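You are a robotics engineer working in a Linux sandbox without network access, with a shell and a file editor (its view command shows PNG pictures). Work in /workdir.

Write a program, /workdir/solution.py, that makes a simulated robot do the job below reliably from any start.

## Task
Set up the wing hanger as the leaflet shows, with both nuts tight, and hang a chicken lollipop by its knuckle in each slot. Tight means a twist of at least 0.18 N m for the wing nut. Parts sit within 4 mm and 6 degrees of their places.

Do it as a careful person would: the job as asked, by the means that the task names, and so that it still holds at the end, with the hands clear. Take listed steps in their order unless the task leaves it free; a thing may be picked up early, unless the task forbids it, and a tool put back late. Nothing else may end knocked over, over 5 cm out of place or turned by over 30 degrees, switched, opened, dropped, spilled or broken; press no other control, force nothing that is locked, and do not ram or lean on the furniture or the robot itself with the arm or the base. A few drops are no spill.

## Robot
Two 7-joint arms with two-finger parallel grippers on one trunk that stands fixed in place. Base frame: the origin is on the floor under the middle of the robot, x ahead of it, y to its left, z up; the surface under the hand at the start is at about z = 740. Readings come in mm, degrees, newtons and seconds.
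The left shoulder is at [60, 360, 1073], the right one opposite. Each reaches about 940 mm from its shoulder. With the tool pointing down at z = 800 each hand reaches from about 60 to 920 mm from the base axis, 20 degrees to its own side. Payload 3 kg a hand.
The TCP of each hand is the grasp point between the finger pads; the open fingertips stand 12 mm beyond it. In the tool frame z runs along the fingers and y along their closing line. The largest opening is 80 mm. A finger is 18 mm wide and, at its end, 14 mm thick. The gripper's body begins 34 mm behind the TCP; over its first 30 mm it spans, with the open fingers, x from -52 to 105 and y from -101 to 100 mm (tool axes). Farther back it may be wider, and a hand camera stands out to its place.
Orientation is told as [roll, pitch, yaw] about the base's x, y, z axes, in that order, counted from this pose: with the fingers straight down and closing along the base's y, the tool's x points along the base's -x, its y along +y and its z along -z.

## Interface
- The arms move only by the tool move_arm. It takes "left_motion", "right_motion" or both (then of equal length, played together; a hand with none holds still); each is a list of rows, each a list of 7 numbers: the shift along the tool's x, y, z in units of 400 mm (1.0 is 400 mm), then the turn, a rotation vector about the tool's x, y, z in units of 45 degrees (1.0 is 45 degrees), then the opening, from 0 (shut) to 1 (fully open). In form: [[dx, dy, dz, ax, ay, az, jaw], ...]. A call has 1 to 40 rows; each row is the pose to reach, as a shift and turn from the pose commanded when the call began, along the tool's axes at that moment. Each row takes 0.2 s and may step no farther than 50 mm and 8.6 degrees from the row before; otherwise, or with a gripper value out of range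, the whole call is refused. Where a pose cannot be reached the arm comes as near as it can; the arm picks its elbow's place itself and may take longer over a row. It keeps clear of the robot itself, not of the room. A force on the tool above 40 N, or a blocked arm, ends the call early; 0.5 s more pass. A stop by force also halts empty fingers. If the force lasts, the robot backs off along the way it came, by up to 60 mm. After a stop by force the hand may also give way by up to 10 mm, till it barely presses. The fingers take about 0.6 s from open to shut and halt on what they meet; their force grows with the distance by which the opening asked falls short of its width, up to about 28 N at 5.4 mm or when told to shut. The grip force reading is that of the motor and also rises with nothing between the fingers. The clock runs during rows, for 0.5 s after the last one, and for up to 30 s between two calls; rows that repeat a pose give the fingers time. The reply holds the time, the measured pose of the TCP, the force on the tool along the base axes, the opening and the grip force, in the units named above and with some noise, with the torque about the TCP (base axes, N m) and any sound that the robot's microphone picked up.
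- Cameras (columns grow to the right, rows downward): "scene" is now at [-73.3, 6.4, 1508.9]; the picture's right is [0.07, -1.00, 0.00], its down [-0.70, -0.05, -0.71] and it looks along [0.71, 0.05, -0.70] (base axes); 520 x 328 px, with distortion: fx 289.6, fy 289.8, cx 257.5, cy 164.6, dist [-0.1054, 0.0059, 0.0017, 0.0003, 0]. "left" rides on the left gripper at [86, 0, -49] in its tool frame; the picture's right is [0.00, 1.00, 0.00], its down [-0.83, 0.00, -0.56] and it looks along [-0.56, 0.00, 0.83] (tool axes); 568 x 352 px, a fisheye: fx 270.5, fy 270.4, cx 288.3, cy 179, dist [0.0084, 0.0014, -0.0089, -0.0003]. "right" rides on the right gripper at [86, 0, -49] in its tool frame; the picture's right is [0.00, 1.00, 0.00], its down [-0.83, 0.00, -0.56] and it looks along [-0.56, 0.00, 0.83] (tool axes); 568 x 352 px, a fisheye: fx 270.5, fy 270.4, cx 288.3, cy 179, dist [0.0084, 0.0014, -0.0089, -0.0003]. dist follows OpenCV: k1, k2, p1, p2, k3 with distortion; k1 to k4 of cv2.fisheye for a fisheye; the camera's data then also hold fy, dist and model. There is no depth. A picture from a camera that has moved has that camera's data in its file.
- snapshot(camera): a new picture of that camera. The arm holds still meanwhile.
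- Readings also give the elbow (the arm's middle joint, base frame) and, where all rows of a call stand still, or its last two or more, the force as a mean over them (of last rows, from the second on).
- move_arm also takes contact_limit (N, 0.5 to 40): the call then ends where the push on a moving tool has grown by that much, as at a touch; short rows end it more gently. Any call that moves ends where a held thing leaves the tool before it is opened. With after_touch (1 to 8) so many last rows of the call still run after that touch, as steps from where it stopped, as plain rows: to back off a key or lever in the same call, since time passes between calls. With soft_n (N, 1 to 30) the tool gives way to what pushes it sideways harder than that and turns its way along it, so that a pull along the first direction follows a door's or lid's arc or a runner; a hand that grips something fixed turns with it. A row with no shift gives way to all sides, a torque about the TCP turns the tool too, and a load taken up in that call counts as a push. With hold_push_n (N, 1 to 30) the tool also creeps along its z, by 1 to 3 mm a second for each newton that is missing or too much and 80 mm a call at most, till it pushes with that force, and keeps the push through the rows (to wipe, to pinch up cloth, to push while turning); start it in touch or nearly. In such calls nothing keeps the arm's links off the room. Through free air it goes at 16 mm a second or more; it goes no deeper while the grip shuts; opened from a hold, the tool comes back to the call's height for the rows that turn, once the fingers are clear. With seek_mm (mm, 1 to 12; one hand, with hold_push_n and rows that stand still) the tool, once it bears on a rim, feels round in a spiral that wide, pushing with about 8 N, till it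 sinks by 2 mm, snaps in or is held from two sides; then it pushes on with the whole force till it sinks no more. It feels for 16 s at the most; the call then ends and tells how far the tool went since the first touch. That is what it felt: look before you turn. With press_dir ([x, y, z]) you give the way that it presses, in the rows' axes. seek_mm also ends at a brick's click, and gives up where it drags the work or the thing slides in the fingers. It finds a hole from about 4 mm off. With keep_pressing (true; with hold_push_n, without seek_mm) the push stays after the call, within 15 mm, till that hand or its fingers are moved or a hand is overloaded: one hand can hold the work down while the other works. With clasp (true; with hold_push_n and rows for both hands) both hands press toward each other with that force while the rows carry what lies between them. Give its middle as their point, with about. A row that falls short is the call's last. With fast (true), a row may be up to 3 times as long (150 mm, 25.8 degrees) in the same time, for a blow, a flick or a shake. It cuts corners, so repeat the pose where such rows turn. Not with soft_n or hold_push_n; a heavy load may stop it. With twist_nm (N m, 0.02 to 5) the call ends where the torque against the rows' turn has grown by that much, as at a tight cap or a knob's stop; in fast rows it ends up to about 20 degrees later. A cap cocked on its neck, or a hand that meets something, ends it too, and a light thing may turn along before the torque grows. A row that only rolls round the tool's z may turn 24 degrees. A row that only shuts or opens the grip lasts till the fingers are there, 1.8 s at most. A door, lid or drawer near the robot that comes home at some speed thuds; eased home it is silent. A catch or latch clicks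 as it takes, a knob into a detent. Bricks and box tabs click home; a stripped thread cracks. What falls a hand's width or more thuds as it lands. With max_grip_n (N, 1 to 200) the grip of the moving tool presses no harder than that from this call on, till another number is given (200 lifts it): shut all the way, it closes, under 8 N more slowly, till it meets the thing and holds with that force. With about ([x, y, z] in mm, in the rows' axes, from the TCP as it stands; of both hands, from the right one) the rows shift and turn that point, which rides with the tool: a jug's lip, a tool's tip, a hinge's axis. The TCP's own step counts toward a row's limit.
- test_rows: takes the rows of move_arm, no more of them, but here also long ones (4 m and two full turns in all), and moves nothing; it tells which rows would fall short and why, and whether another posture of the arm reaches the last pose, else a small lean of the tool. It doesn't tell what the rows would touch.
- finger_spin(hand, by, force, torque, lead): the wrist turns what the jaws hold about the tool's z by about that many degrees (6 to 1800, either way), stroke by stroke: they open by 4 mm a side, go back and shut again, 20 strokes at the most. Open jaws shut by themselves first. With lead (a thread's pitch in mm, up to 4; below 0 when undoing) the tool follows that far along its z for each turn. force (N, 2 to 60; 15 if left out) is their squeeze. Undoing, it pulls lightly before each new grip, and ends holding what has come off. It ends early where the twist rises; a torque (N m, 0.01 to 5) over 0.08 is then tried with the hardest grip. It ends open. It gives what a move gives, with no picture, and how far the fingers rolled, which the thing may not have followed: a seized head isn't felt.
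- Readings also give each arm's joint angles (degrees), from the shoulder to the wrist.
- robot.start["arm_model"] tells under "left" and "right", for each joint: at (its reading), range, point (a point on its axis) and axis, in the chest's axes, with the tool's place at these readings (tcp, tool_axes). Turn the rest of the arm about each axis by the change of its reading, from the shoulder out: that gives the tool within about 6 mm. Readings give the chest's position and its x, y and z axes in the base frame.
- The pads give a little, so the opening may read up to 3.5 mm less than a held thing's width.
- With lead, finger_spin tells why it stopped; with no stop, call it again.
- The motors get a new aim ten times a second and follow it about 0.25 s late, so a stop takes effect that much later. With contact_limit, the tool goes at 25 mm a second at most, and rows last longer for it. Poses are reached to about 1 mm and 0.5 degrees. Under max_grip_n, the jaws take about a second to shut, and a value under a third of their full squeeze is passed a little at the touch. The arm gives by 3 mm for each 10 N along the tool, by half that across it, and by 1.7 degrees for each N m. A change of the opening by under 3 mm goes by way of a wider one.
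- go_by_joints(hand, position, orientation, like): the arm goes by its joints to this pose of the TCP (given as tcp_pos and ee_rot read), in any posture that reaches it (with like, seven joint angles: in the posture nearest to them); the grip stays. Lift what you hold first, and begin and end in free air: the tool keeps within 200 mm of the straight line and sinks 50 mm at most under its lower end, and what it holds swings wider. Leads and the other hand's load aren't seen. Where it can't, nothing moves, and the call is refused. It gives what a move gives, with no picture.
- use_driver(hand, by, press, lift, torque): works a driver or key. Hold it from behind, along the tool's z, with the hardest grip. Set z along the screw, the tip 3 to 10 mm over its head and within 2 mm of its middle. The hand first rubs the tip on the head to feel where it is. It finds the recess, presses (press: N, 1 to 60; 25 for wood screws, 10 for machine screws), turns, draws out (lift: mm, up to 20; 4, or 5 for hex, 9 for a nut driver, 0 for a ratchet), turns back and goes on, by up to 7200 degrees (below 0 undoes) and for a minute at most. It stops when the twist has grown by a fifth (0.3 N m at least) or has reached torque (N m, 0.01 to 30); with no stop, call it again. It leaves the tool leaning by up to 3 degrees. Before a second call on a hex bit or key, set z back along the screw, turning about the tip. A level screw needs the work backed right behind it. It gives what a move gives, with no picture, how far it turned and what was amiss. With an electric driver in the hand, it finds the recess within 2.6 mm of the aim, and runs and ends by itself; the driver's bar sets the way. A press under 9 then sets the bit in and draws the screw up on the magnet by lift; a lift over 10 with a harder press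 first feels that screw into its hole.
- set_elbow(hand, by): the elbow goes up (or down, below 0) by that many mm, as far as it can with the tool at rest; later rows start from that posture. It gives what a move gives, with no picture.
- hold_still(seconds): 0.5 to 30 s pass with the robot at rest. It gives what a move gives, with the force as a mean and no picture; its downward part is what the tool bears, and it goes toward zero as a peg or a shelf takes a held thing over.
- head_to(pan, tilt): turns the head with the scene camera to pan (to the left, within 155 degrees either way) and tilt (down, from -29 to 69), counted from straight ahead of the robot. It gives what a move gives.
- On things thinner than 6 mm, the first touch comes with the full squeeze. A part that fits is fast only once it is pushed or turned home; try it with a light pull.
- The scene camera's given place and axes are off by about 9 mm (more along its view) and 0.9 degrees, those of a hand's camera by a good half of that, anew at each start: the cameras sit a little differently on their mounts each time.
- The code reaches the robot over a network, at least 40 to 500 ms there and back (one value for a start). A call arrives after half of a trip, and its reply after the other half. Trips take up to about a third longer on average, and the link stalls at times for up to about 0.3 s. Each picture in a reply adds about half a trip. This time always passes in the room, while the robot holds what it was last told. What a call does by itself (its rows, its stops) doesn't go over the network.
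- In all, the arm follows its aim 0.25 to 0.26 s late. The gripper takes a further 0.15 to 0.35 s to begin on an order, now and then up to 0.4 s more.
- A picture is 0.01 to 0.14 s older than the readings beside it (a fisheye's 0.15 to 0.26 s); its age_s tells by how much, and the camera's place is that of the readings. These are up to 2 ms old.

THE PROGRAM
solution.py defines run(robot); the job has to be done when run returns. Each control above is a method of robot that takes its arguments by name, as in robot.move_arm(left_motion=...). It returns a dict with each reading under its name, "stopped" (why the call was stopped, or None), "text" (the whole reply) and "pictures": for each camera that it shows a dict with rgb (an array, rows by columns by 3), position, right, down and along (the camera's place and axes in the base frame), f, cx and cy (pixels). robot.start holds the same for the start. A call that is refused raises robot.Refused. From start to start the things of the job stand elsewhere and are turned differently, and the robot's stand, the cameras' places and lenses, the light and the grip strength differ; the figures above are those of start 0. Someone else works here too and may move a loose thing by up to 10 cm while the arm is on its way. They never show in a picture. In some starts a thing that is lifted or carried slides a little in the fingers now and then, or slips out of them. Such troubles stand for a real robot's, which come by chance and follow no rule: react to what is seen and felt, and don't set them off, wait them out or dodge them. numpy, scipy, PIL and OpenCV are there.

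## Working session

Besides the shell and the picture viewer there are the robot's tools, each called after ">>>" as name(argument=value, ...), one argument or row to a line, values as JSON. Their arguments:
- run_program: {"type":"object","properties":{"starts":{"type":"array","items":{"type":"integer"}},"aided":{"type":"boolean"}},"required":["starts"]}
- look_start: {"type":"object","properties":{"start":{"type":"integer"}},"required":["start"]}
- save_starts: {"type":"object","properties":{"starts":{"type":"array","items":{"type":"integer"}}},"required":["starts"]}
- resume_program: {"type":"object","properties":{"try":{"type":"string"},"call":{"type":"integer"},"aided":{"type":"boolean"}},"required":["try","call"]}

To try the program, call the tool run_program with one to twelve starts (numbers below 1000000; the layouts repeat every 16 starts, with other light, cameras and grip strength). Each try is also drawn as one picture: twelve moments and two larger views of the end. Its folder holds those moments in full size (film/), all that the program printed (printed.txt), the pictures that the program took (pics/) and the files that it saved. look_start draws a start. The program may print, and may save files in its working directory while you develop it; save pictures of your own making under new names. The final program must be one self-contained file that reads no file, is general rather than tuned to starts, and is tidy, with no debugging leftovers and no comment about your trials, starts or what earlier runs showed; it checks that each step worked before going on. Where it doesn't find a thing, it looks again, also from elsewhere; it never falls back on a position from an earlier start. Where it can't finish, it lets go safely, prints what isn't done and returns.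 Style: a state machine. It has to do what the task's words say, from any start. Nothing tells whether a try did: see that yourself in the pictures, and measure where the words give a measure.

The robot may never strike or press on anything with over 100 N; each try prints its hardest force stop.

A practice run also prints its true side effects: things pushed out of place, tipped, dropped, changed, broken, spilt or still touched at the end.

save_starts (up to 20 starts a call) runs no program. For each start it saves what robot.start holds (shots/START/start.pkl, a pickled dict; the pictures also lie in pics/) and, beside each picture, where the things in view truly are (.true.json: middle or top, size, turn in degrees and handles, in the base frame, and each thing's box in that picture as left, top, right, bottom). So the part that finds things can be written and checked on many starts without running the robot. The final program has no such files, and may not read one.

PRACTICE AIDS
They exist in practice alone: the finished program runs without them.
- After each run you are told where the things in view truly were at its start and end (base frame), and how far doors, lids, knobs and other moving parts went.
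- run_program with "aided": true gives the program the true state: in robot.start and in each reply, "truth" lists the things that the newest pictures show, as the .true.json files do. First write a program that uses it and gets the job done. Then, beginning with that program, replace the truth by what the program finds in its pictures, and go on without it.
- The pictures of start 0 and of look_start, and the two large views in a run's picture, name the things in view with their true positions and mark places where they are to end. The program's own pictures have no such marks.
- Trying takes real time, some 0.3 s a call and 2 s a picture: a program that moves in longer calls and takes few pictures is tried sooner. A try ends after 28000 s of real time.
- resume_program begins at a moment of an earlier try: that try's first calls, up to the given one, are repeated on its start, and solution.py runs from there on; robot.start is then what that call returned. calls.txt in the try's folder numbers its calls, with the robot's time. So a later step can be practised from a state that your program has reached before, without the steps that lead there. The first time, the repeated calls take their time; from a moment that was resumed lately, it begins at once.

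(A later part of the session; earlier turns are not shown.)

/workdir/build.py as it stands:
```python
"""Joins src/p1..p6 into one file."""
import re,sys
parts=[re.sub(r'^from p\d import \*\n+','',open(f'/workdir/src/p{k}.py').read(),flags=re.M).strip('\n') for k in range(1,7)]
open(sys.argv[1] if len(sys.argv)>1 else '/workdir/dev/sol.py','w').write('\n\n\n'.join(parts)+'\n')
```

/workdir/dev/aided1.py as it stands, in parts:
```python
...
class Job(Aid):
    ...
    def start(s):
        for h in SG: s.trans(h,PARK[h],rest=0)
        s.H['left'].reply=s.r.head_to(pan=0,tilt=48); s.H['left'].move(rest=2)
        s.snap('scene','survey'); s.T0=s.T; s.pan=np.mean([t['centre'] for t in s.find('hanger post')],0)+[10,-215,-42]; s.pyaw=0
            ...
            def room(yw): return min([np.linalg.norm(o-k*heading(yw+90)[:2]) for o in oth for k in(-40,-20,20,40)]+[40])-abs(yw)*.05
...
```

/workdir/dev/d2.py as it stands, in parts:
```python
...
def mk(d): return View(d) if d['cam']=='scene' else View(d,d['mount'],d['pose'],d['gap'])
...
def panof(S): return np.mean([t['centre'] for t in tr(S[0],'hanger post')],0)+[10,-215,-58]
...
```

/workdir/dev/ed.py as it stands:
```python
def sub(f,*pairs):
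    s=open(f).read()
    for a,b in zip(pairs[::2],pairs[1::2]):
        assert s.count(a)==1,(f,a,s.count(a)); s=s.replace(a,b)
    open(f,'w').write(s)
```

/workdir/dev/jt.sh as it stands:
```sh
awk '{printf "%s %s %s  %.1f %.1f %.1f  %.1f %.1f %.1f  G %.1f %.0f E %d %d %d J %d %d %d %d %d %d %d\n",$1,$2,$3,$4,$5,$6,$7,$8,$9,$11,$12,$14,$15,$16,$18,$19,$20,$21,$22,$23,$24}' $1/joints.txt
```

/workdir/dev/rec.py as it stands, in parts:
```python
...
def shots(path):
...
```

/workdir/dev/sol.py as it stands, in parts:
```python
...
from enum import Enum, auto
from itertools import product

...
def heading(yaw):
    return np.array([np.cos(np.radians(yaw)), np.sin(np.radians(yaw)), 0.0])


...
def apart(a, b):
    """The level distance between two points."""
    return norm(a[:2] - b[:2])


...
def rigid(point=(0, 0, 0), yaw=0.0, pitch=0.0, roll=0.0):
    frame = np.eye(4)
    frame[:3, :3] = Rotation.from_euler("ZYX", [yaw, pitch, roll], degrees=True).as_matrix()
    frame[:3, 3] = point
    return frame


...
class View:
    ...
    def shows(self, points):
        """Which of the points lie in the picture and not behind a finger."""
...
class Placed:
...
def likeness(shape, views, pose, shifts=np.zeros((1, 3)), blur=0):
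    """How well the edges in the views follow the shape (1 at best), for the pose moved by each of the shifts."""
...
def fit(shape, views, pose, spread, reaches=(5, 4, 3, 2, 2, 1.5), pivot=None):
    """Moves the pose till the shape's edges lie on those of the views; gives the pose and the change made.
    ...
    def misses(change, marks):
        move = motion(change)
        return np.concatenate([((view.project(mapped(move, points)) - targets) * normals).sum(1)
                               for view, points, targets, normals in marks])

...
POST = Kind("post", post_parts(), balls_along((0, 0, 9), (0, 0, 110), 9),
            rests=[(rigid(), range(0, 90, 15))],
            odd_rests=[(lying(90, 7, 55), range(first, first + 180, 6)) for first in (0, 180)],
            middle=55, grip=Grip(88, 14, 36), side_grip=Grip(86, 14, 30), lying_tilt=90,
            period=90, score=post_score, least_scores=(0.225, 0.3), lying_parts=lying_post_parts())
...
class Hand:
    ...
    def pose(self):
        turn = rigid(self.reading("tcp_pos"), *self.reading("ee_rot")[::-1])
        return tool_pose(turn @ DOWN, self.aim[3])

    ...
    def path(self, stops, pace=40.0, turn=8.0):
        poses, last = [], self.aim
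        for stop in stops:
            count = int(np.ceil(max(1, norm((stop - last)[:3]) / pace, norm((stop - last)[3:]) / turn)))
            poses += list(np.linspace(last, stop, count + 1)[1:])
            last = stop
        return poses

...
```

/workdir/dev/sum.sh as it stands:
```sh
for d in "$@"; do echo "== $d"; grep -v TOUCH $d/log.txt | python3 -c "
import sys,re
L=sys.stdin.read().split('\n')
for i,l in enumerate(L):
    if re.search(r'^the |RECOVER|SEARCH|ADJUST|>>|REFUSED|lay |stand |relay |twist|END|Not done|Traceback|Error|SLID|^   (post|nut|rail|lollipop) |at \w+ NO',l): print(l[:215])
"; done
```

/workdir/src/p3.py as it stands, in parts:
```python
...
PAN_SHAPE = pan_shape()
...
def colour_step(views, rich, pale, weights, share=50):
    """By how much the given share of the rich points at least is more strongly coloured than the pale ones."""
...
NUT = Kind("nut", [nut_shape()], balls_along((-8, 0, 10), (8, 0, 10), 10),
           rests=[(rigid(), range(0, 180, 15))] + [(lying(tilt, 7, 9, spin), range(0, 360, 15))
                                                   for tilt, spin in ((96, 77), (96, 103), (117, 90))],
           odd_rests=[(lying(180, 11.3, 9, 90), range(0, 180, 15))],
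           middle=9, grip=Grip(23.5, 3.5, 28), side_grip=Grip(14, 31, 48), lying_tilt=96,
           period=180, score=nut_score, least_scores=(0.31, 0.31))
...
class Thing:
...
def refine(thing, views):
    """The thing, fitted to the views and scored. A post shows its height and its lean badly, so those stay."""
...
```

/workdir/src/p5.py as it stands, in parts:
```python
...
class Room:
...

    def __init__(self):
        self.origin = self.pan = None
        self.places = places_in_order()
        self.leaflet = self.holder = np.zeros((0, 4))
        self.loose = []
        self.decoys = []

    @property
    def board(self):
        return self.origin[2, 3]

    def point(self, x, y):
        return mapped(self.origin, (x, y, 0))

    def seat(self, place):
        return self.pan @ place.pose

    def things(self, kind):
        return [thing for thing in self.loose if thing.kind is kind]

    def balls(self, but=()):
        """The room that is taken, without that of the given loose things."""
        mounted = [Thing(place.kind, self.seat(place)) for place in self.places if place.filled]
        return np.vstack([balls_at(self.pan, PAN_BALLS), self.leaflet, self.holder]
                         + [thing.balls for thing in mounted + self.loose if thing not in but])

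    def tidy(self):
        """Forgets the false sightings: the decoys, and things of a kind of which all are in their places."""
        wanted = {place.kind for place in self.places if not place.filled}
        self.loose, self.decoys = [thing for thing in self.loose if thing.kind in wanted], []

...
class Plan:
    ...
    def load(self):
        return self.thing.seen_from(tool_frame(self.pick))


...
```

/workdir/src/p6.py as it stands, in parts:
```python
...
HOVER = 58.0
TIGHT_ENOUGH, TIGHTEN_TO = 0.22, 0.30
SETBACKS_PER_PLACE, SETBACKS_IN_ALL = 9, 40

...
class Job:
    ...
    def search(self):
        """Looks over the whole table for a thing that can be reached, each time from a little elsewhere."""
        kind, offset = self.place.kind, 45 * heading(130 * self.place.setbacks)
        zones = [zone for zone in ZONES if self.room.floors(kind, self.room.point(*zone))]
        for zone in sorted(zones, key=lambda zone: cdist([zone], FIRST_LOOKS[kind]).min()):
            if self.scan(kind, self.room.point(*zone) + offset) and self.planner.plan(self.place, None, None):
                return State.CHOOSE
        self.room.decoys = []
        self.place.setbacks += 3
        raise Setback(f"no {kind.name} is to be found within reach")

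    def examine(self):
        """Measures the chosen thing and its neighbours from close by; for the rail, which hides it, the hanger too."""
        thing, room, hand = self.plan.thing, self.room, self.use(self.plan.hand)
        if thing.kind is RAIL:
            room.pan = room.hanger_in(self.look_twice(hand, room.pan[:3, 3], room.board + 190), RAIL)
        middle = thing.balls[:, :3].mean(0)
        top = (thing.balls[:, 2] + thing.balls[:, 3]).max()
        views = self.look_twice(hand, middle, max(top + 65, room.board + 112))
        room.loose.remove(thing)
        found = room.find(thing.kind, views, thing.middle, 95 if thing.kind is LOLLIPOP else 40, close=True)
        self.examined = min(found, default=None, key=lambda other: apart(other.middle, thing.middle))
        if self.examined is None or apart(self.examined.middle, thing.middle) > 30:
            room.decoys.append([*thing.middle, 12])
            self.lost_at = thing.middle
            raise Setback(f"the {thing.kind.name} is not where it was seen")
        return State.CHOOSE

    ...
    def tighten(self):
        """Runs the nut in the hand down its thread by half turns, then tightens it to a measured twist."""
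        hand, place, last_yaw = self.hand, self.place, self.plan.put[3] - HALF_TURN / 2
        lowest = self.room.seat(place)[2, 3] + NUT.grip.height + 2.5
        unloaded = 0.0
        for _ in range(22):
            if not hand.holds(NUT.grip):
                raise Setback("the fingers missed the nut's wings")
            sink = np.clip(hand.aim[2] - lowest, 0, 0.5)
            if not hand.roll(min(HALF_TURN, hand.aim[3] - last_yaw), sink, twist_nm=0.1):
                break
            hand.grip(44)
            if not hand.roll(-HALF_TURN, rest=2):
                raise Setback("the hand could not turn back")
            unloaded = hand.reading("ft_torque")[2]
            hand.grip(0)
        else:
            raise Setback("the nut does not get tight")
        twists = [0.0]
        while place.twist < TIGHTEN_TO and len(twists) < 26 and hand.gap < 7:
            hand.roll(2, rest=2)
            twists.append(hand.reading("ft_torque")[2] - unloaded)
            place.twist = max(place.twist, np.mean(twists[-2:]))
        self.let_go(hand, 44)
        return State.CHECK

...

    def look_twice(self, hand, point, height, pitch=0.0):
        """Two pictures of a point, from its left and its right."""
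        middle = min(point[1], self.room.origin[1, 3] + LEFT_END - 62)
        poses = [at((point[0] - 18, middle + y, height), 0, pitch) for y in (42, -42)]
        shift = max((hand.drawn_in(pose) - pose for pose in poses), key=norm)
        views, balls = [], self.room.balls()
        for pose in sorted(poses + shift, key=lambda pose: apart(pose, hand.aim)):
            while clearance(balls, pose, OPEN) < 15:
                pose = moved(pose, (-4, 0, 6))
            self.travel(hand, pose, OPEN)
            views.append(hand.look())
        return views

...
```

>>> run_program(
  starts=[69,74,76],
  aided=true,
)

```text
start 69: the program ran to its end; ended at 1320 s after 746 calls; force stops 0; side effects: none; picture: runs/035_start69/film.png
truly, at the start (base frame, mm): hanger post middle [535.0, 275.0, 808.0], turned -90.0 degrees; hanger post middle [605.0, 275.0, 808.0], turned -90.0 degrees; slotted rail middle [393.0, 52.0, 761.0], turned -109.0 degrees; chicken lollipop middle [421.0, -402.0, 754.0], turned 9.0 degrees; chicken lollipop middle [539.0, -345.0, 782.0], turned -106.0 degrees; chicken lollipop middle [581.0, -239.0, 796.0], turned 27.0 degrees; chicken lollipop middle [597.0, -311.0, 792.0], turned -63.0 degrees; chicken lollipop middle [407.0, -165.0, 796.0], turned -107.0 degrees; chicken lollipop middle [487.0, -180.0, 796.0], turned -90.0 degrees; chicken lollipop middle [554.0, -180.0, 796.0], turned -90.0 degrees; chicken lollipop middle [621.0, -180.0, 796.0], turned -90.0 degrees; wing nut middle [468.0, 302.0, 760.0], turned 73.0 degrees; wing nut middle [465.0, 392.0, 760.0], turned -55.0 degrees; leaflet middle [795.0, 28.0, 873.0], turned -90.0 degrees; steel dish middle [520.0, -215.0, 756.0], turned -90.0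 degrees; drip pan middle [580.0, 60.0, 766.0], turned -90.0 degrees
truly, at the end (base frame, mm): hanger post middle [580.0, -64.0, 812.0], turned -93.0 degrees; hanger post middle [579.0, 186.0, 812.0], turned -93.0 degrees; slotted rail middle [579.0, 61.0, 865.0], turned -89.0 degrees; chicken lollipop middle [553.0, -8.0, 832.0], turned 148.0 degrees; chicken lollipop middle [553.0, 37.0, 832.0], turned -106.0 degrees; chicken lollipop middle [552.0, 131.0, 832.0], turned 58.0 degrees; chicken lollipop middle [553.0, 85.0, 832.0], turned -62.0 degrees; chicken lollipop middle [605.0, 84.0, 832.0], turned -106.0 degrees; chicken lollipop middle [606.0, 130.0, 832.0], turned -90.0 degrees; chicken lollipop middle [607.0, -7.0, 832.0], turned 0.0 degrees; chicken lollipop middle [606.0, 39.0, 832.0], turned -29.0 degrees; wing nut middle [580.0, -64.0, 868.0], turned -64.0 degrees; wing nut middle [579.0, 186.0, 868.0], turned -43.0 degrees; steel dish middle [520.0, -215.0, 756.0], turned -90.0 degrees; yellow drumette middle [670.0, -449.0, 759.0], turned -2.0 degrees; brown drumette middle [670.0, -388.0, 758.0], turned -176.0 degrees
undone [] setbacks 0

start 74: the program ran to its end; ended at 1368 s after 835 calls; force stops 0; side effects: none; picture: runs/035_start74/film.png
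truly, at the start (base frame, mm): hanger post middle [535.0, 275.0, 808.0], turned -90.0 degrees; hanger post middle [605.0, 275.0, 808.0], turned -90.0 degrees; slotted rail middle [430.0, 100.0, 761.0], turned -90.0 degrees; chicken lollipop middle [412.0, -308.0, 792.0], turned 8.0 degrees; chicken lollipop middle [498.0, -310.0, 792.0], turned 12.0 degrees; chicken lollipop middle [588.0, -399.0, 754.0], turned 137.0 degrees; chicken lollipop middle [621.0, -250.0, 796.0], turned -90.0 degrees; chicken lollipop middle [420.0, -180.0, 796.0], turned -90.0 degrees; chicken lollipop middle [487.0, -180.0, 796.0], turned -90.0 degrees; chicken lollipop middle [559.0, -222.0, 796.0], turned 87.0 degrees; chicken lollipop middle [621.0, -180.0, 796.0], turned -90.0 degrees; wing nut middle [393.0, 307.0, 760.0], turned -79.0 degrees; wing nut middle [455.0, 339.0, 760.0], turned -159.0 degrees; leaflet middle [830.0, 49.0, 873.0], turned -81.0 degrees; drip pan middle [580.0, 60.0, 766.0], turned -90.0 degrees; steel dish middle [520.0, -215.0, 756.0], turned -90.0 degrees
truly, at the end (base frame, mm): hanger post middle [579.0, -65.0, 812.0], turned -93.0 degrees; hanger post middle [580.0, 184.0, 812.0], turned -91.0 degrees; slotted rail middle [579.0, 59.0, 865.0], turned -90.0 degrees; chicken lollipop middle [552.0, 36.0, 832.0], turned -175.0 degrees; chicken lollipop middle [553.0, 128.0, 832.0], turned 13.0 degrees; chicken lollipop middle [552.0, -10.0, 832.0], turned 60.0 degrees; chicken lollipop middle [551.0, 83.0, 832.0], turned -91.0 degrees; chicken lollipop middle [605.0, -10.0, 832.0], turned -90.0 degrees; chicken lollipop middle [607.0, 128.0, 832.0], turned -90.0 degrees; chicken lollipop middle [606.0, 81.0, 832.0], turned 87.0 degrees; chicken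 lollipop middle [605.0, 35.0, 832.0], turned -15.0 degrees; wing nut middle [580.0, 184.0, 868.0], turned -23.0 degrees; wing nut middle [579.0, -65.0, 868.0], turned 120.0 degrees; steel dish middle [520.0, -215.0, 756.0], turned -90.0 degrees; yellow drumette middle [671.0, -449.0, 759.0], turned -2.0 degrees; brown drumette middle [670.0, -389.0, 758.0], turned -176.0 degrees
undone [] setbacks 3

start 76: the program ran to its end; ended at 1386 s after 817 calls; force stops 0; side effects: none; picture: runs/035_start76/film.png
truly, at the start (base frame, mm): hanger post middle [535.0, 225.0, 808.0], turned -90.0 degrees; hanger post middle [605.0, 225.0, 808.0], turned -90.0 degrees; slotted rail middle [430.0, 50.0, 761.0], turned -90.0 degrees; chicken lollipop middle [428.0, -282.0, 796.0], turned 95.0 degrees; chicken lollipop middle [487.0, -300.0, 796.0], turned -90.0 degrees; chicken lollipop middle [554.0, -300.0, 796.0], turned -90.0 degrees; chicken lollipop middle [544.0, -427.0, 754.0], turned -159.0 degrees; chicken lollipop middle [397.0, -146.0, 792.0], turned -119.0 degrees; chicken lollipop middle [475.0, -149.0, 792.0], turned -49.0 degrees; chicken lollipop middle [541.0, -247.0, 796.0], turned -17.0 degrees; chicken lollipop middle [633.0, -248.0, 796.0], turned -167.0 degrees; wing nut middle [388.0, 258.0, 760.0], turned -74.0 degrees; wing nut middle [350.0, 362.0, 750.0], turned 124.0 degrees; steel dish middle [520.0, -265.0, 756.0], turned -90.0 degrees; brown drumette middle [670.0, -438.0, 758.0], turned -176.0 degrees; leaflet middle [812.0, 99.0, 873.0], turned -93.0 degrees
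truly, at the end (base frame, mm): hanger post middle [580.0, -115.0, 812.0], turned -93.0 degrees; hanger post middle [580.0, 136.0, 812.0], turned -91.0 degrees; slotted rail middle [579.0, 11.0, 865.0], turned -90.0 degrees; chicken lollipop middle [551.0, 80.0, 832.0], turned 96.0 degrees; chicken lollipop middle [552.0, 33.0, 832.0], turned -90.0 degrees; chicken lollipop middle [552.0, -11.0, 832.0], turned -90.0 degrees; chicken lollipop middle [552.0, -58.0, 832.0], turned -12.0 degrees; chicken lollipop middle [607.0, 34.0, 832.0], turned -119.0 degrees; chicken lollipop middle [608.0, 81.0, 832.0], turned -64.0 degrees; chicken lollipop middle [606.0, -11.0, 832.0], turned 74.0 degrees; chicken lollipop middle [605.0, -58.0, 832.0], turned -167.0 degrees; wing nut middle [580.0, -115.0, 868.0], turned -65.0 degrees; wing nut middle [580.0, 137.0, 868.0], turned 152.0 degrees; steel dish middle [520.0, -265.0, 756.0], turned -90.0 degrees; brown drumette middle [670.0, -438.0, 758.0], turned -176.0 degrees; yellow drumette middle [670.0, -499.0, 759.0], turned -2.0 degrees
undone [] setbacks 2
```

```bash
cd /workdir; bash dev/sum.sh runs/035* | grep -v "torque grew"
```

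```text
== runs/035_start69
   post [(-45, 214, 0.43), (24, 214, 0.35)]
   nut [(-115, 331, 0.48), (-111, 241, 0.47)]
   rail [(-186, -8, 0.74)]
   lollipop [(-94, -240, 1.02), (-173, -225, 0.98), (-159, -438, 1.04, 'L-86'), (-42, -406, 0.91), (1, -300, 0.99), (17, -371, 0.93), (40, -240, 0.99), (-26, -240, 0.95)]
   twist 0.32
   twist 0.31
1161s [647] PICK  right lay [419.9 -378.3 761.0 97.3 0.0 0.0] > [438.9 80.6 772.3 0.2 2.8 -0.0] cost 22
1208s [675] PICK  right stand [382.0 84.7 761.2 -2.6 -21.1 0.0] > [409.8 80.5 825.5 -90.0 77.0 0.0] cost 5
END 1320s calls 746 pics 119 setbacks 0
== runs/035_start74
   post [(-45, 214, 0.42), (24, 214, 0.35)]
   nut [(-186, 246, 0.5), (-124, 278, 0.44)]
   rail [(-149, 39, 0.74)]
   lollipop [(-92, -239, 1.05), (-160, -239, 1.01), (-81, -369, 1.01), (-168, -368, 0.99), (11, -433, 1.1, 'L-96'), (-20, -281, 1.04), (41, -308, 1.03), (41, -239, 0.99)]
   [150] 272s l [579.5, 185.6, 842.1] [-0.3, 0.1, 0.0] F [-0.3, -0.2, 0.5] T [0.01, 0.02, -0.01] gap 13.6 Ey 303.1 >> ['the left tool went since the first touch: [-1.1, 0.5, -28.0]', 'stopped in row 2 (left hand): i
   [227] 412s l [578.7, -66.1, 886.3] [-0.2, -0.4, -29.3] F [-0.9, 0.8, 8.0] T [0.11, 0.08, -0.02] gap 3.7 Ey 221.6 >> ['the left tool went since the first touch: [-0.1, 0.7, -1.3]']
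the right wing nut: the fingers missed the nut's wings
420s [232] RECOVER  
429s [240] ADJUST  
   twist 0.30
   twist 0.23
the lollipop in near slot 3: the lollipop slipped out
1040s [621] RECOVER  
   [622] 1041s r [412.0, -307.6, 888.0] [0.3, 0.1, 0.3] F [0.5, 0.7, 0.0] T [0.02, 0.04, 0.04] gap 0.0 Ey -361.4 >> ['stopped in row 1 (right hand): the held thing left the tool;']
1058s [632] PICK  right lay [412.1 -384.0 763.3 93.4 0.0 0.0] > [438.6 79.5 772.3 -0.0 1.2 -0.0] cost 22
1103s [657] PICK  right stand [380.3 78.0 761.2 -2.5 -20.7 0.0] > [409.6 79.5 825.5 -90.0 77.0 0.0] cost 5
1187s [715] PICK  right lay [591.5 -375.7 761.3 84.2 0.0 0.0] > [438.5 79.5 772.3 -0.0 -0.8 0.0] cost 22
1232s [741] PICK  right stand [384.9 80.0 759.6 -0.1 -22.4 0.0] > [409.6 79.5 825.5 -90.0 77.0 0.0] cost 5
   [779] 1293s r [409.1, 86.6, 886.6] [-0.1, -0.1, -0.5] F [0.4, -0.2, 1.1] T [0.01, 0.0, 0.0] gap 0.2 Ey -215.5 >> ['stopped in row 5 (right hand): the held thing left the tool;']
the lollipop in near slot 4: the right arm stopped: stopped in row 5 (right hand): the held thing left the tool; the commanded pose is now the measured one
1293s [779] RECOVER  
END 1368s calls 835 pics 137 setbacks 3
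== runs/035_start76
   post [(-45, 214, 0.39), (23, 214, 0.32)]
   nut [(-230, 352, 0.54), (-192, 248, 0.53)]
   rail [(-149, 39, 0.75)]
   lollipop [(-38, -256, 1.09), (-104, -159, 0.99), (-181, -155, 0.93), (-151, -292, 1.04), (-91, -308, 1.03), (-41, -413, 1.01, 'L-67'), (-26, -307, 1.03), (54, -258, 0.99)]
the left post: the post is not where it was seen
240s [134] RECOVER  
254s [141] SEARCH the left post 
the left post: no post is to be found within reach
443s [186] RECOVER  
466s [189] SEARCH the left post 
   twist 0.32
   twist 0.25
1240s [715] PICK  right lay [537.4 -404.9 760.6 109.8 0.0 0.0] > [438.7 110.1 771.8 -0.0 -1.2 -0.0] cost 23
1283s [741] PICK  right stand [386.4 114.1 759.7 -3.6 -20.7 0.0] > [409.9 110.1 825.0 -90.0 77.0 0.0] cost 4
END 1386s calls 817 pics 141 setbacks 2
```

```bash
cd /workdir; sed -n '/EXAMINE the left post/,/EXAMINE the rail/p' runs/035_start76/log.txt | cut -c1-200; grep -n "twist 0.23" -B6 -A6 runs/035_start74/log.txt | cut -c1-200; cat dev/d3.py; cat dev/w5.py
```

```text
228s [125] EXAMINE the left post 
the left post: the post is not where it was seen
240s [134] RECOVER  
254s [141] SEARCH the left post 
the left post: no post is to be found within reach
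443s [186] RECOVER  
466s [189] SEARCH the left post 
479s [199] EXAMINE the left post 
   score 0.40 err [-0.5 -0.0 0.5] dyaw -0.2
488s [203] PICK  left  [604.5 225.0 838.0 -0.2 0.0 0.0] > [580.4 135.3 842.0 0.1 0.0 0.0] cost 4
499s [210] INSTALL  
   hanger 1 moved [-0.7 -0.2] -0.0  pan err [-0.2 0.1]
   in hand:  true [-0.1 0.4 0.8] tilt 0
   [216] 507s l [579.9, 135.7, 842.6] [-0.3, 0.0, 0.3] F [-0.4, -0.5, 0.1] T [-0.04, 0.0, -0.02] gap 14.0 Ey 291.9 >> ['stopped in row 10 (left hand): TOUCH; cmd now lies on the ro']
510s [218] CHECK  
   hanger 2 moved [-0.6 -0.7] 0.1  pan err [0.0 -0.4]
   at post like 0.54 miss [0.3 0.2 0.1] true [0.1 0.4 -0.5] tilt 0
512s [222] EXAMINE the rail 
66-   hanger 1 moved [-0.3 -1.2] -0.3 rail err [0.1 -1.5]  pan err [0.1 -2.5]
67-   in hand:  true [0.1 -0.3 1.2] tilt 0
68-   [336] 593s l [580.2, 184.0, 893.3] [0.2, 0.0, -9.0] F [-0.2, 0.1, 0.3] T [-0.02, -0.02, -0.02] gap 3.4 Ey 306.8 >> ['stopped in row 4 (left hand): TOUCH; cmd now lies on the row']
69-   [337] 595s l [580.0, 183.9, 888.0] [0.2, -0.1, -9.0] F [-0.2, -0.2, 0.5] T [0.04, -0.03, -0.01] gap 3.4 Ey 306.6 >> ['stopped in row 5 (left hand): TOUCH; cmd now lies on the row']
70-595s [337] TIGHTEN  
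71-   [386] 692s l [580.0, 183.2, 884.4] [0.3, 0.3, 24.7] F [0.3, 0.7, 1.5] T [0.03, -0.01, 0.03] gap 3.3 Ey 300.4 >> ['stopped in row 4 (left hand): the torque grew by the amount ']
72:   twist 0.23
73-728s [413] CHECK  
74-   hanger 2 moved [-0.8 -0.5] -0.4 rail err [-0.5 -0.8]  pan err [-0.5 -0.8]
75-   at nut like 0.32 miss [0.1 -0.1 0.2] true [0.7 0.8 -0.5] tilt 0
76-732s [417] EXAMINE the lollipop in far slot 1 
77-   score 0.97 err [-0.2 -0.6 0.2]
78-741s [423] PICK  left  [485.8 -180.6 833.2 0.1 0.0 0.0] > [606.0 127.0 869.5 -0.4 0.0 0.0] cost 11
import sys,glob,time,pickle,os; sys.path[:0]=['/workdir/dev']
from sol import *
src=open('/workdir/dev/d2.py').read().split('\n',2)[2]; exec(src)
def tagged(S,key): return [d for d in S if d['tag'].startswith(key)]
from d3 import *
P=pickle.load(open('/tmp/fallen.pkl','rb')); name=sys.argv[1]; K,h,nm={'post':(POST,58.5,'post'),'rail':(RAIL,11,'rail'),'nut':(NUT,10,'nut')}[name]
if name=='post':
    S=shots('runs/027_start54'); D=[d for d in S if d['tag'].startswith(('recover','search'))]
    for a,b in list(zip(D[::2],D[1::2]))[:12]: a['tag']='dropped post'; P.append(('54',panof(S),a,b))
for i,(n,o,a,b) in enumerate(P):
    if name not in a['tag'] or i%int(sys.argv[3])!=int(sys.argv[2]): continue
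    V=[mk(a),mk(b)]; c=(a['pose'][:3]+b['pose'][:3])/2+[18,0,0]; R=Room(); R.origin=R.pan=rigid((o[0],o[1],750.4)); R.holder=balls_along(R.point(-45,215),R.point(25,215),24)
    T=tr(a,nm); close=a['tag'][0]=='c'; t0=time.time()
    if name=='post':
        R.loose=[Thing(POST,rigid(np.array(t['centre'])-58*Z),.4) for t in T if t['tilt']<5 and t['centre'][2]<815]
    t=min(T,key=lambda t:apart(c,np.array(t['centre']))) if T else None
    F=R.find(K,V,np.array(t['centre'])+[2,-2,0] if close else c,40 if close else 170,close); out=[]
    for x in F:
        m=mapped(x.pose,h*Z); q=min(T,key=lambda t:norm(m-t['centre'])) if T else dict(centre=[0,0,0],tilt=-1)
        out.append('%.2f err %.1f tilt %d/%d'%(x.score,norm(m-q['centre']),tilt_of(x.pose),q['tilt'])+(' at %s'%(m-o) if norm(m-q['centre'])>20 else ''))
    print(n,a['tag'][:5],out,'| true',[(t['tilt'],int(t['centre'][2]-750)) for t in T if apart(c,np.array(t['centre']))<(40 if close else 170)],'%.0fs'%(time.time()-t0),flush=True)
```

```bash
cd /workdir; bash dev/jt.sh runs/035_start74 | awk '$1>=222 && $1<=245'; echo; bash dev/jt.sh runs/035_start74 | grep tighten | tail -32; echo;  bash dev/jt.sh runs/035_start76 | grep tighten | tail -22
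```

```text
222 install l  579.3 -67.6 899.9  -29.7 0.2 0.3  G 3.7 21 E 258 220 1295 J 32 33 8 97 -6 49 13
223 install l  579.1 -64.6 900.6  -29.2 -0.1 -0.1  G 3.7 21 E 256 220 1296 J 32 32 8 98 -5 49 13
224 install l  579.2 -66.4 900.3  -29.2 -0.1 -0.2  G 3.7 22 E 256 221 1294 J 32 32 8 98 -5 49 13
225 install l  578.5 -66.5 893.4  -29.2 -0.1 -0.1  G 3.7 21 E 258 222 1292 J 32 33 8 98 -5 48 13
226 install l  578.8 -66.4 891.0  -29.1 0.0 0.0  G 3.7 21 E 260 220 1290 J 32 33 8 98 -5 48 13
227 install l  578.7 -66.1 886.3  -29.3 -0.4 -0.2  G 3.7 21 E 258 221 1291 J 32 33 8 99 -6 47 13
228 install l  578.3 -65.7 886.3  -29.3 -0.5 -0.2  G 3.7 21 E 261 223 1290 J 32 33 8 99 -6 46 13
229 tighten l  578.0 -65.2 886.1  -118.8 -0.1 0.3  G 3.7 21 E 284 250 1286 J 18 36 24 98 -18 49 -68
230 tighten l  578.0 -65.3 886.0  -118.7 -0.1 0.2  G 43.5 0 E 284 250 1286 J 18 36 24 98 -18 49 -68
231 tighten l  577.4 -64.7 883.6  60.4 0.2 -0.1  G 43.5 0 E 234 192 1289 J 45 33 -7 99 5 47 96
232 tighten l  577.3 -64.8 883.7  60.3 0.2 -0.1  G 13.3 21 E 234 192 1289 J 45 33 -7 99 5 47 96
233 recover l  577.3 -64.8 883.7  60.3 0.2 -0.1  G 13.3 21 E 234 192 1289 J 45 33 -7 99 5 47 96
234 recover l  577.3 -64.8 883.7  60.3 0.2 -0.1  G 28.3 0 E 234 192 1289 J 45 33 -7 99 5 47 96
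235 recover l  577.3 -64.8 937.9  60.3 0.2 0.0  G 28.3 0 E 226 205 1309 J 46 29 -7 98 4 53 96
236 check l  569.7 -85.3 938.3  30.1 0.1 0.0  G 80.1 0 E 230 201 1306 J 43 30 -2 96 1 53 70
237 check l  559.9 -106.6 937.4  0.1 0.1 0.1  G 80.1 0 E 237 204 1298 J 40 31 3 93 -2 54 44
239 check l  559.7 -23.3 938.4  0.2 0.1 0.1  G 80.1 0 E 220 244 1331 J 35 22 2 108 -1 49 38
241 adjust l  568.9 -44.6 927.6  30.5 0.2 0.3  G 44.0 0 E 227 220 1318 J 40 26 -2 103 1 50 68
242 adjust l  578.3 -65.4 916.5  61.1 -0.2 0.4  G 44.0 0 E 230 201 1301 J 45 31 -6 97 4 51 98
243 adjust l  577.9 -65.2 889.6  61.1 -0.2 0.3  G 44.0 0 E 236 196 1288 J 45 33 -6 98 4 48 97
244 adjust l  579.0 -65.8 889.1  61.5 0.1 0.2  G 44.0 0 E 237 194 1289 J 44 33 -6 98 4 48 97
245 adjust l  579.0 -65.9 889.1  61.4 0.1 0.2  G 3.1 21 E 237 194 1289 J 44 33 -6 98 4 48 97

382 tighten l  579.3 183.7 884.4  -97.9 0.1 -0.2  G 3.1 21 E 222 324 1351 J 5 16 13 127 -6 36 -74
383 tighten l  579.5 183.5 885.0  -98.0 0.2 -0.1  G 43.8 0 E 222 324 1351 J 5 16 13 127 -6 36 -74
384 tighten l  580.0 183.2 884.5  80.9 0.0 0.3  G 43.8 0 E 214 289 1351 J 30 16 -11 127 5 36 95
385 tighten l  580.0 183.3 884.6  80.9 0.0 0.3  G 3.3 22 E 214 289 1351 J 30 16 -11 127 5 36 95
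386 tighten l  580.0 183.2 884.4  24.7 0.3 0.3  G 3.3 21 E 218 300 1349 J 21 16 -3 127 1 36 42
387 tighten l  580.0 183.2 884.4  22.8 0.3 0.3  G 3.3 21 E 219 304 1352 J 21 16 -2 127 1 36 40
388 tighten l  580.0 183.2 884.4  20.6 0.3 0.4  G 3.3 21 E 219 304 1352 J 21 16 -2 127 1 36 38
389 tighten l  580.0 183.2 884.4  18.7 0.4 0.4  G 3.3 21 E 219 304 1352 J 20 16 -2 127 0 36 36
390 tighten l  580.4 183.2 884.4  16.7 0.5 0.4  G 3.3 21 E 220 303 1348 J 20 16 -1 126 0 37 35
391 tighten l  580.4 183.2 884.3  14.6 0.5 0.4  G 3.3 21 E 220 303 1348 J 20 16 -1 126 0 37 33
392 tighten l  580.4 183.2 884.3  13.0 0.5 0.5  G 3.3 21 E 220 303 1348 J 20 16 -1 126 0 37 31
393 tighten l  580.4 183.2 884.3  10.9 0.5 0.5  G 3.3 21 E 220 301 1352 J 19 16 -1 126 0 37 29
394 tighten l  580.5 183.2 884.3  9.0 0.6 0.2  G 3.3 21 E 218 303 1352 J 19 16 0 126 0 37 27
395 tighten l  580.5 183.2 884.3  6.8 0.6 0.2  G 3.3 21 E 221 302 1353 J 19 16 0 126 0 37 25
396 tighten l  580.5 183.2 884.3  5.0 0.6 0.3  G 3.3 21 E 221 302 1353 J 18 16 0 126 0 37 23
397 tighten l  580.5 183.2 884.3  2.9 0.6 0.3  G 3.3 21 E 222 308 1351 J 18 16 0 126 0 37 21
398 tighten l  580.5 183.2 884.3  1.1 0.6 0.3  G 3.3 21 E 222 308 1351 J 18 16 0 126 0 37 20
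399 tighten l  580.5 183.2 884.3  -1.0 0.6 0.4  G 3.3 21 E 222 308 1351 J 18 16 0 126 0 37 18
400 tighten l  580.0 183.1 884.3  -3.1 0.4 0.1  G 3.4 21 E 220 308 1352 J 17 16 1 127 0 36 16
401 tighten l  580.0 183.2 884.3  -5.1 0.5 0.2  G 3.4 21 E 221 306 1351 J 17 16 1 127 0 36 14
402 tighten l  580.0 183.2 884.3  -7.1 0.5 0.2  G 3.4 22 E 221 306 1351 J 17 16 1 127 0 36 12
403 tighten l  580.1 183.2 884.3  -9.1 0.5 0.2  G 3.4 21 E 221 306 1351 J 16 16 1 127 -1 36 10
404 tighten l  580.1 183.2 884.2  -10.9 0.5 0.3  G 3.4 21 E 220 307 1351 J 16 16 2 127 -1 36 8
405 tighten l  580.1 183.2 884.2  -13.1 0.5 0.0  G 3.4 20 E 221 307 1354 J 16 16 2 127 -1 36 6
406 tighten l  580.2 183.2 884.3  -15.2 0.5 0.0  G 3.4 22 E 222 309 1352 J 15 16 2 127 -1 36 4
407 tighten l  580.1 183.1 884.4  -17.1 0.6 0.1  G 3.4 21 E 222 309 1352 J 15 16 3 127 -1 37 2
408 tighten l  580.2 183.1 884.5  -18.8 0.6 0.1  G 3.4 22 E 222 309 1352 J 15 16 3 127 -1 37 1
409 tighten l  580.3 183.1 884.5  -20.9 0.6 0.1  G 3.4 21 E 221 311 1351 J 15 16 3 127 -1 37 0
410 tighten l  580.3 183.1 884.4  -22.8 0.6 0.1  G 3.4 21 E 221 311 1351 J 14 16 3 126 -2 37 -2
411 tighten l  580.3 183.2 884.4  -24.8 0.6 -0.1  G 3.4 21 E 223 310 1351 J 14 16 4 127 -1 37 -4
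412 tighten l  580.3 183.3 884.3  -25.3 0.6 -0.1  G 43.7 0 E 224 314 1352 J 14 16 4 127 -2 37 -5
413 tighten l  581.3 183.0 940.5  -25.3 0.5 -0.1  G 43.7 0 E 192 320 1369 J 14 10 4 125 -1 44 -5

460 tighten l  579.5 136.6 884.1  7.6 -0.3 0.0  G 3.3 22 E 243 338 1342 J -6 21 29 123 -16 38 42
461 tighten l  579.5 136.6 884.1  5.4 -0.4 0.0  G 3.3 22 E 243 338 1342 J -6 21 29 123 -17 38 40
462 tighten l  579.5 136.7 883.9  3.5 -0.4 0.0  G 3.3 22 E 245 340 1343 J -6 21 29 123 -17 38 38
463 tighten l  579.5 136.9 883.6  1.5 -0.4 0.0  G 3.3 22 E 245 339 1340 J -6 21 30 123 -17 38 36
464 tighten l  579.5 136.9 883.6  -0.3 -0.4 0.0  G 3.3 22 E 245 339 1340 J -7 21 30 123 -17 38 35
465 tighten l  579.5 136.9 883.6  -2.3 -0.4 0.0  G 3.2 22 E 245 341 1341 J -7 21 30 123 -17 38 33
466 tighten l  579.5 136.9 883.6  -4.5 -0.4 0.0  G 3.2 22 E 244 342 1342 J -7 21 31 123 -18 38 31
467 tighten l  579.5 136.8 883.6  -6.3 -0.4 0.4  G 3.2 22 E 247 343 1341 J -7 21 31 123 -18 38 29
468 tighten l  579.5 136.8 883.6  -8.3 -0.4 0.4  G 3.2 22 E 245 342 1341 J -8 21 31 123 -18 38 28
469 tighten l  579.4 136.9 883.6  -10.5 -0.4 0.2  G 3.2 22 E 247 344 1338 J -8 21 31 123 -18 38 25
470 tighten l  579.3 137.0 883.6  -12.3 -0.4 0.1  G 3.2 22 E 248 345 1340 J -8 21 32 123 -18 38 24
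471 tighten l  579.4 136.9 883.6  -14.3 -0.4 0.1  G 3.2 22 E 248 345 1340 J -9 22 32 123 -19 38 22
472 tighten l  579.4 136.9 883.6  -16.4 -0.4 0.1  G 3.2 22 E 249 348 1339 J -9 22 32 123 -19 38 20
473 tighten l  579.4 136.9 883.6  -18.4 -0.4 0.1  G 3.2 22 E 243 347 1343 J -9 22 33 123 -19 38 18
474 tighten l  579.8 136.9 883.6  -20.3 -0.2 0.1  G 3.2 22 E 250 345 1337 J -10 22 33 123 -19 38 16
475 tighten l  579.7 136.9 883.6  -22.3 -0.3 0.1  G 3.2 22 E 250 345 1337 J -10 22 33 123 -19 38 14
476 tighten l  580.2 136.8 883.6  -24.2 -0.1 0.0  G 3.2 22 E 248 348 1339 J -10 22 34 123 -19 39 12
477 tighten l  580.2 136.8 883.6  -26.2 -0.1 0.0  G 3.2 22 E 246 349 1336 J -11 22 34 123 -20 39 10
478 tighten l  580.2 136.8 883.6  -28.1 -0.1 0.0  G 3.2 22 E 248 351 1339 J -11 22 34 123 -20 39 9
479 tighten l  580.1 136.8 883.6  -30.1 0.0 0.2  G 3.6 22 E 248 351 1339 J -11 22 34 123 -20 39 7
480 tighten l  580.3 136.8 884.7  -30.6 -0.1 0.2  G 43.6 0 E 250 350 1337 J -11 22 34 123 -20 39 6
481 tighten l  579.7 137.9 940.6  -30.5 0.0 0.2  G 43.6 0 E 217 345 1359 J -14 15 38 122 -14 45 2
```

```bash
cd /workdir; cat dev/d2.py | head -30; cat > /tmp/t.py <<'EOF'
import sys; sys.path[:0]=['/workdir/dev']
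from d3 import *
from PIL import Image
S=shots('runs/035_start76'); o=panof(S)
D=[d for d in S if 'left post' in d['tag'] and d['tag'].startswith(('examine','recover','search'))]
print([(d['tag'][:3],d['call']) for d in D])
true=Thing(POST,rigid((605,225,750)))
for a,b in zip(D[::2],D[1::2]):
    V=[mk(a),mk(b)]
    if not all(v.shows(true.middle) for v in V): continue
    r=refine(true,V); print(a['tag'][:7],a['call'],a['pose'][:3].round(),'%.2f'%r.score,[round(float(likeness(p,V,r.pose)[0]),2) for p in POST.parts],(r.pose[:3,3]-true.pose[:3,3]).round(1),[round(float(likeness(p,V,true.pose)[0]),2) for p in POST.parts])
Image.fromarray(np.vstack([np.hstack([D[0]['rgb'],D[1]['rgb']]),np.hstack([D[-2]['rgb'],D[-1]['rgb']])])).save('/tmp/v.png')
EOF
python3 /tmp/t.py
```

```text
import sys,glob,time,pickle,os; sys.path[:0]=["/workdir/dev"]
from sol import *
from rec import shots
from PIL import Image, ImageDraw
np.set_printoptions(precision=1,suppress=True,linewidth=200)
def sheet(ims,out,cols=5):
    ims=[Image.fromarray(i) if isinstance(i,np.ndarray) else i for i in ims]
    w=max(i.width for i in ims); h=max(i.height for i in ims); W=Image.new('RGB',(w*cols,h*((len(ims)+cols-1)//cols)))
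    for k,i in enumerate(ims): W.paste(i,((k%cols)*w,(k//cols)*h))
    W.save('/workdir/v/'+out)
def mk(d): return View(d) if d['cam']=='scene' else View(d,d['mount'],d['pose'],d['gap'])
def draw(v,items=(),centre=None,r=None,size=360,label=''):
    if centre is None: M=np.array([[-1.,0,v.size[0]-1],[0,-1,v.size[1]-1]])*size/360; wh=tuple((v.size*size/360).astype(int))
    else:
        u=v.project(np.array(centre[:3],float)); k=size/2/(r*v.focal[0]/np.linalg.norm(np.array(centre[:3])-v.eye))
        M=np.array([[-k,0,size/2+u[0]*k],[0,-k,size/2+u[1]*k]]); wh=(size,size)
    if not v.fisheye: M=-M; M[:,2]+=wh
    im=Image.fromarray(cv2.warpAffine(np.clip(v.rgb*1.25,0,255).astype(np.uint8),M,wh,flags=cv2.INTER_CUBIC)); D=ImageDraw.Draw(im)
    for (shape,pose),col in zip(items,[(0,255,0),(255,0,255),(0,255,255),(0,0,255)]*19):
        if pose is None: continue
        p,uv,n,s=contour(shape,v,pose)
        for q in uv@M[:,:2].T+M[:,2]: D.ellipse([q[0]-.7,q[1]-.7,q[0]+.7,q[1]+.7],fill=col)
    D.text((2,2),label,fill=(255,255,0)); return im
def tr(d,name,near=None):
    o=[t for t in d['truth'] if name in t['name']]
    if near is None: return o
    return min(o,key=lambda t:np.linalg.norm(np.array(t['centre'])[:len(near)]-near)) if o else None
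def panof(S): return np.mean([t['centre'] for t in tr(S[0],'hanger post')],0)+[10,-215,-58]
def runs(p): return sorted(glob.glob('/workdir/runs/%s_*'%p))
def pairs(S,key):
[('exa', 132), ('exa', 134), ('rec', 139), ('rec', 141), ('sea', 143), ('sea', 145), ('sea', 147), ('sea', 150), ('sea', 153), ('sea', 155), ('sea', 158), ('sea', 160), ('sea', 163), ('sea', 166), ('sea', 169), ('sea', 172), ('sea', 179), ('sea', 181), ('sea', 184), ('sea', 186), ('sea', 197), ('sea', 199), ('exa', 201), ('exa', 203)]
examine 132 [585. 268. 936.] 0.24 [0.45, 0.24] [-1.6 -0.6  0. ] [0.37, 0.33]
recover 139 [585. 183. 942.] 0.40 [0.47, 0.4] [-0.8 -0.3  0. ] [0.44, 0.4]
search  143 [582. 307. 939.] 0.38 [0.44, 0.38] [-0.2 -0.3  0. ] [0.44, 0.37]
search  147 [362. 222. 940.] 0.00 [0.38, 0.0] [-0.3 -0.3  0. ] [0.37, 0.0]
search  153 [584.  86. 938.] 0.43 [0.4, 0.43] [0.1 0.7 0. ] [0.39, 0.42]
search  158 [583. 388. 941.] 0.34 [0.44, 0.34] [-0.  -0.4  0. ] [0.43, 0.34]
search  197 [630. 230. 939.] 0.47 [0.46, 0.47] [-0.5 -0.1  0. ] [0.44, 0.47]
examine 201 [588. 181. 934.] 0.40 [0.47, 0.4] [-0.5 -0.   0. ] [0.47, 0.4]
```

View /tmp/v.png

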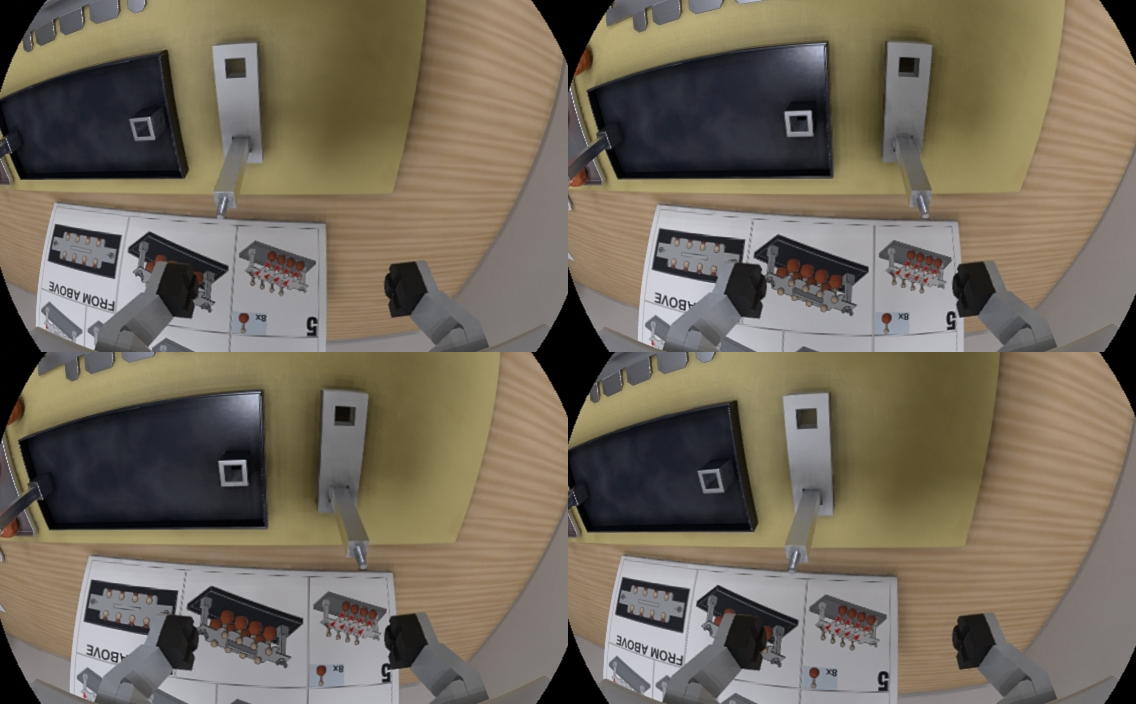

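```bash
cd /workdir; cat > /tmp/e.py <<'EOF'
import sys; sys.path.insert(0,'/workdir/dev')
from ed import sub
sub('/workdir/src/p1.py','from itertools import product','from itertools import combinations, product')
sub('/workdir/src/p5.py','''        self.decoys = []

''','''        self.misses = []            # where a close look did not show what had been seen from afar

''','''    def point(self, x, y):''','''    @property
    def decoys(self):
        """Balls about the points that have misled twice."""
        return [(*one, 12) for one, other in combinations(self.misses, 2) if apart(one, other) < 15]

    def point(self, x, y):''','''        """Forgets the false sightings: the decoys, and things of a kind of which all are in their places."""''',
'''        """Forgets the misses, and the sightings of a kind of thing of which all are in their places."""''',
'self.loose, self.decoys = [','self.loose, self.misses = [')
sub('/workdir/src/p6.py','self.room.decoys = []','self.room.misses = []','room.decoys.append([*thing.middle, 12])','room.misses.append(thing.middle)',
'''        kind, offset = self.place.kind, 45 * heading(130 * self.place.setbacks)
''','''        kind, offset = self.place.kind, self.elsewhere(45)
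''','''        middle = thing.balls[:, :3].mean(0)
''','''        middle = thing.balls[:, :3].mean(0) + self.elsewhere(14 if room.misses else 0)
''','''    def look_twice(self,''','''    def elsewhere(self, distance):
        """A level shift of the point of view that is another one after each setback."""
        return distance * heading(130 * self.place.setbacks)

    def look_twice(self,''',
'''        while place.twist < TIGHTEN_TO and len(twists) < 26 and hand.gap < 7:''','''        while place.twist < TIGHTEN_TO and len(twists) < 50 and hand.aim[3] > last_yaw - 55 and hand.gap < 7:''',
'TIGHT_ENOUGH, TIGHTEN_TO = 0.22, 0.30','TIGHT_ENOUGH, TIGHTEN_TO = 0.24, 0.30','SETBACKS_IN_ALL = 9, 40','SETBACKS_IN_ALL = 12, 50')
EOF
python3 /tmp/e.py; python3 build.py; grep -n decoys dev/*.py | grep -v "^dev/sol\|fallback" | head; awk 'length>120' dev/sol.py; for d in runs/034* runs/035*; do bash dev/jt.sh $d | awk '$2=="tighten"{y=$7; if(!n||y<lo)lo=y; if(!n||$23<j)j=$23; if(!n||$23>k)k=$23; n++} END{print lo,j,k}'; done; python3 -c "
import pickle; d=pickle.load(open('/workdir/shots/0/start.pkl','rb')); print(d['arm_model']['left']['range'],d['arm_model']['right']['range'])"
```

```text
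    return likeness(NUT.shape, views, pose)[0] + 0.2 * np.clip(colour_step(views, around, metal, [0, 1, 1], 75), -1, 0.6)
        pan, change = fit(PAN_SHAPE, views, pan, [20, 20, 10, 0, 0, 5, 10, 10, 10, 1, 1, 1], (16, 12, 8, 5, 3, 2, 2, 1.5))
    _, change = fit(load.kind.shape, [view], view.tool @ load.pose, [1, 0, 4, 0, 4, 0], (12, 9, 7, 5, 3, 2, 2), view.tool)
-104.4 44 54
-117.1 45 70
-111.0 43 61
-118.8 35 53
-118.8 36 54
-122.3 37 57
[[-164.0, 164.0], [-99.0, 99.0], [-164.0, 164.0], [6.0, 174.0], [-164.0, 164.0], [-33.0, 179.0], [-209.0, 119.0]] [[-164.0, 164.0], [-99.0, 99.0], [-164.0, 164.0], [6.0, 174.0], [-164.0, 164.0], [-33.0, 179.0], [-209.0, 119.0]]
```

```bash
cd /workdir; cat > /tmp/e.py <<'EOF'
import sys; sys.path.insert(0,'/workdir/dev')
from ed import sub
sub('/workdir/src/p3.py','''    return likeness(NUT.shape, views, pose)[0] + 0.2 * np.clip(colour_step(views, around, metal, [0, 1, 1], 75), -1, 0.6)''',
'''    greyness = np.clip(colour_step(views, around, metal, [0, 1, 1], 75), -1, 0.6)
    return likeness(NUT.shape, views, pose)[0] + 0.2 * greyness''')
sub('/workdir/src/p6.py','last_yaw - 55','last_yaw - 45',
'''        pan, change = fit(PAN_SHAPE, views, pan, [20, 20, 10, 0, 0, 5, 10, 10, 10, 1, 1, 1], (16, 12, 8, 5, 3, 2, 2, 1.5))''',
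'''        pan_spread, mount_spread = [20, 20, 10, 0, 0, 5], [10, 10, 10, 1, 1, 1]
        pan, change = fit(PAN_SHAPE, views, pan, pan_spread + mount_spread, (16, 12, 8, 5, 3, 2, 2, 1.5))''',
'''    _, change = fit(load.kind.shape, [view], view.tool @ load.pose, [1, 0, 4, 0, 4, 0], (12, 9, 7, 5, 3, 2, 2), view.tool)''',
'''    expected = view.tool @ load.pose
    _, change = fit(load.kind.shape, [view], expected, [1, 0, 4, 0, 4, 0], (12, 9, 7, 5, 3, 2, 2), pivot=view.tool)''')
EOF
python3 /tmp/e.py; python3 build.py; awk 'length>120' dev/sol.py
```

```text
(no output)
```

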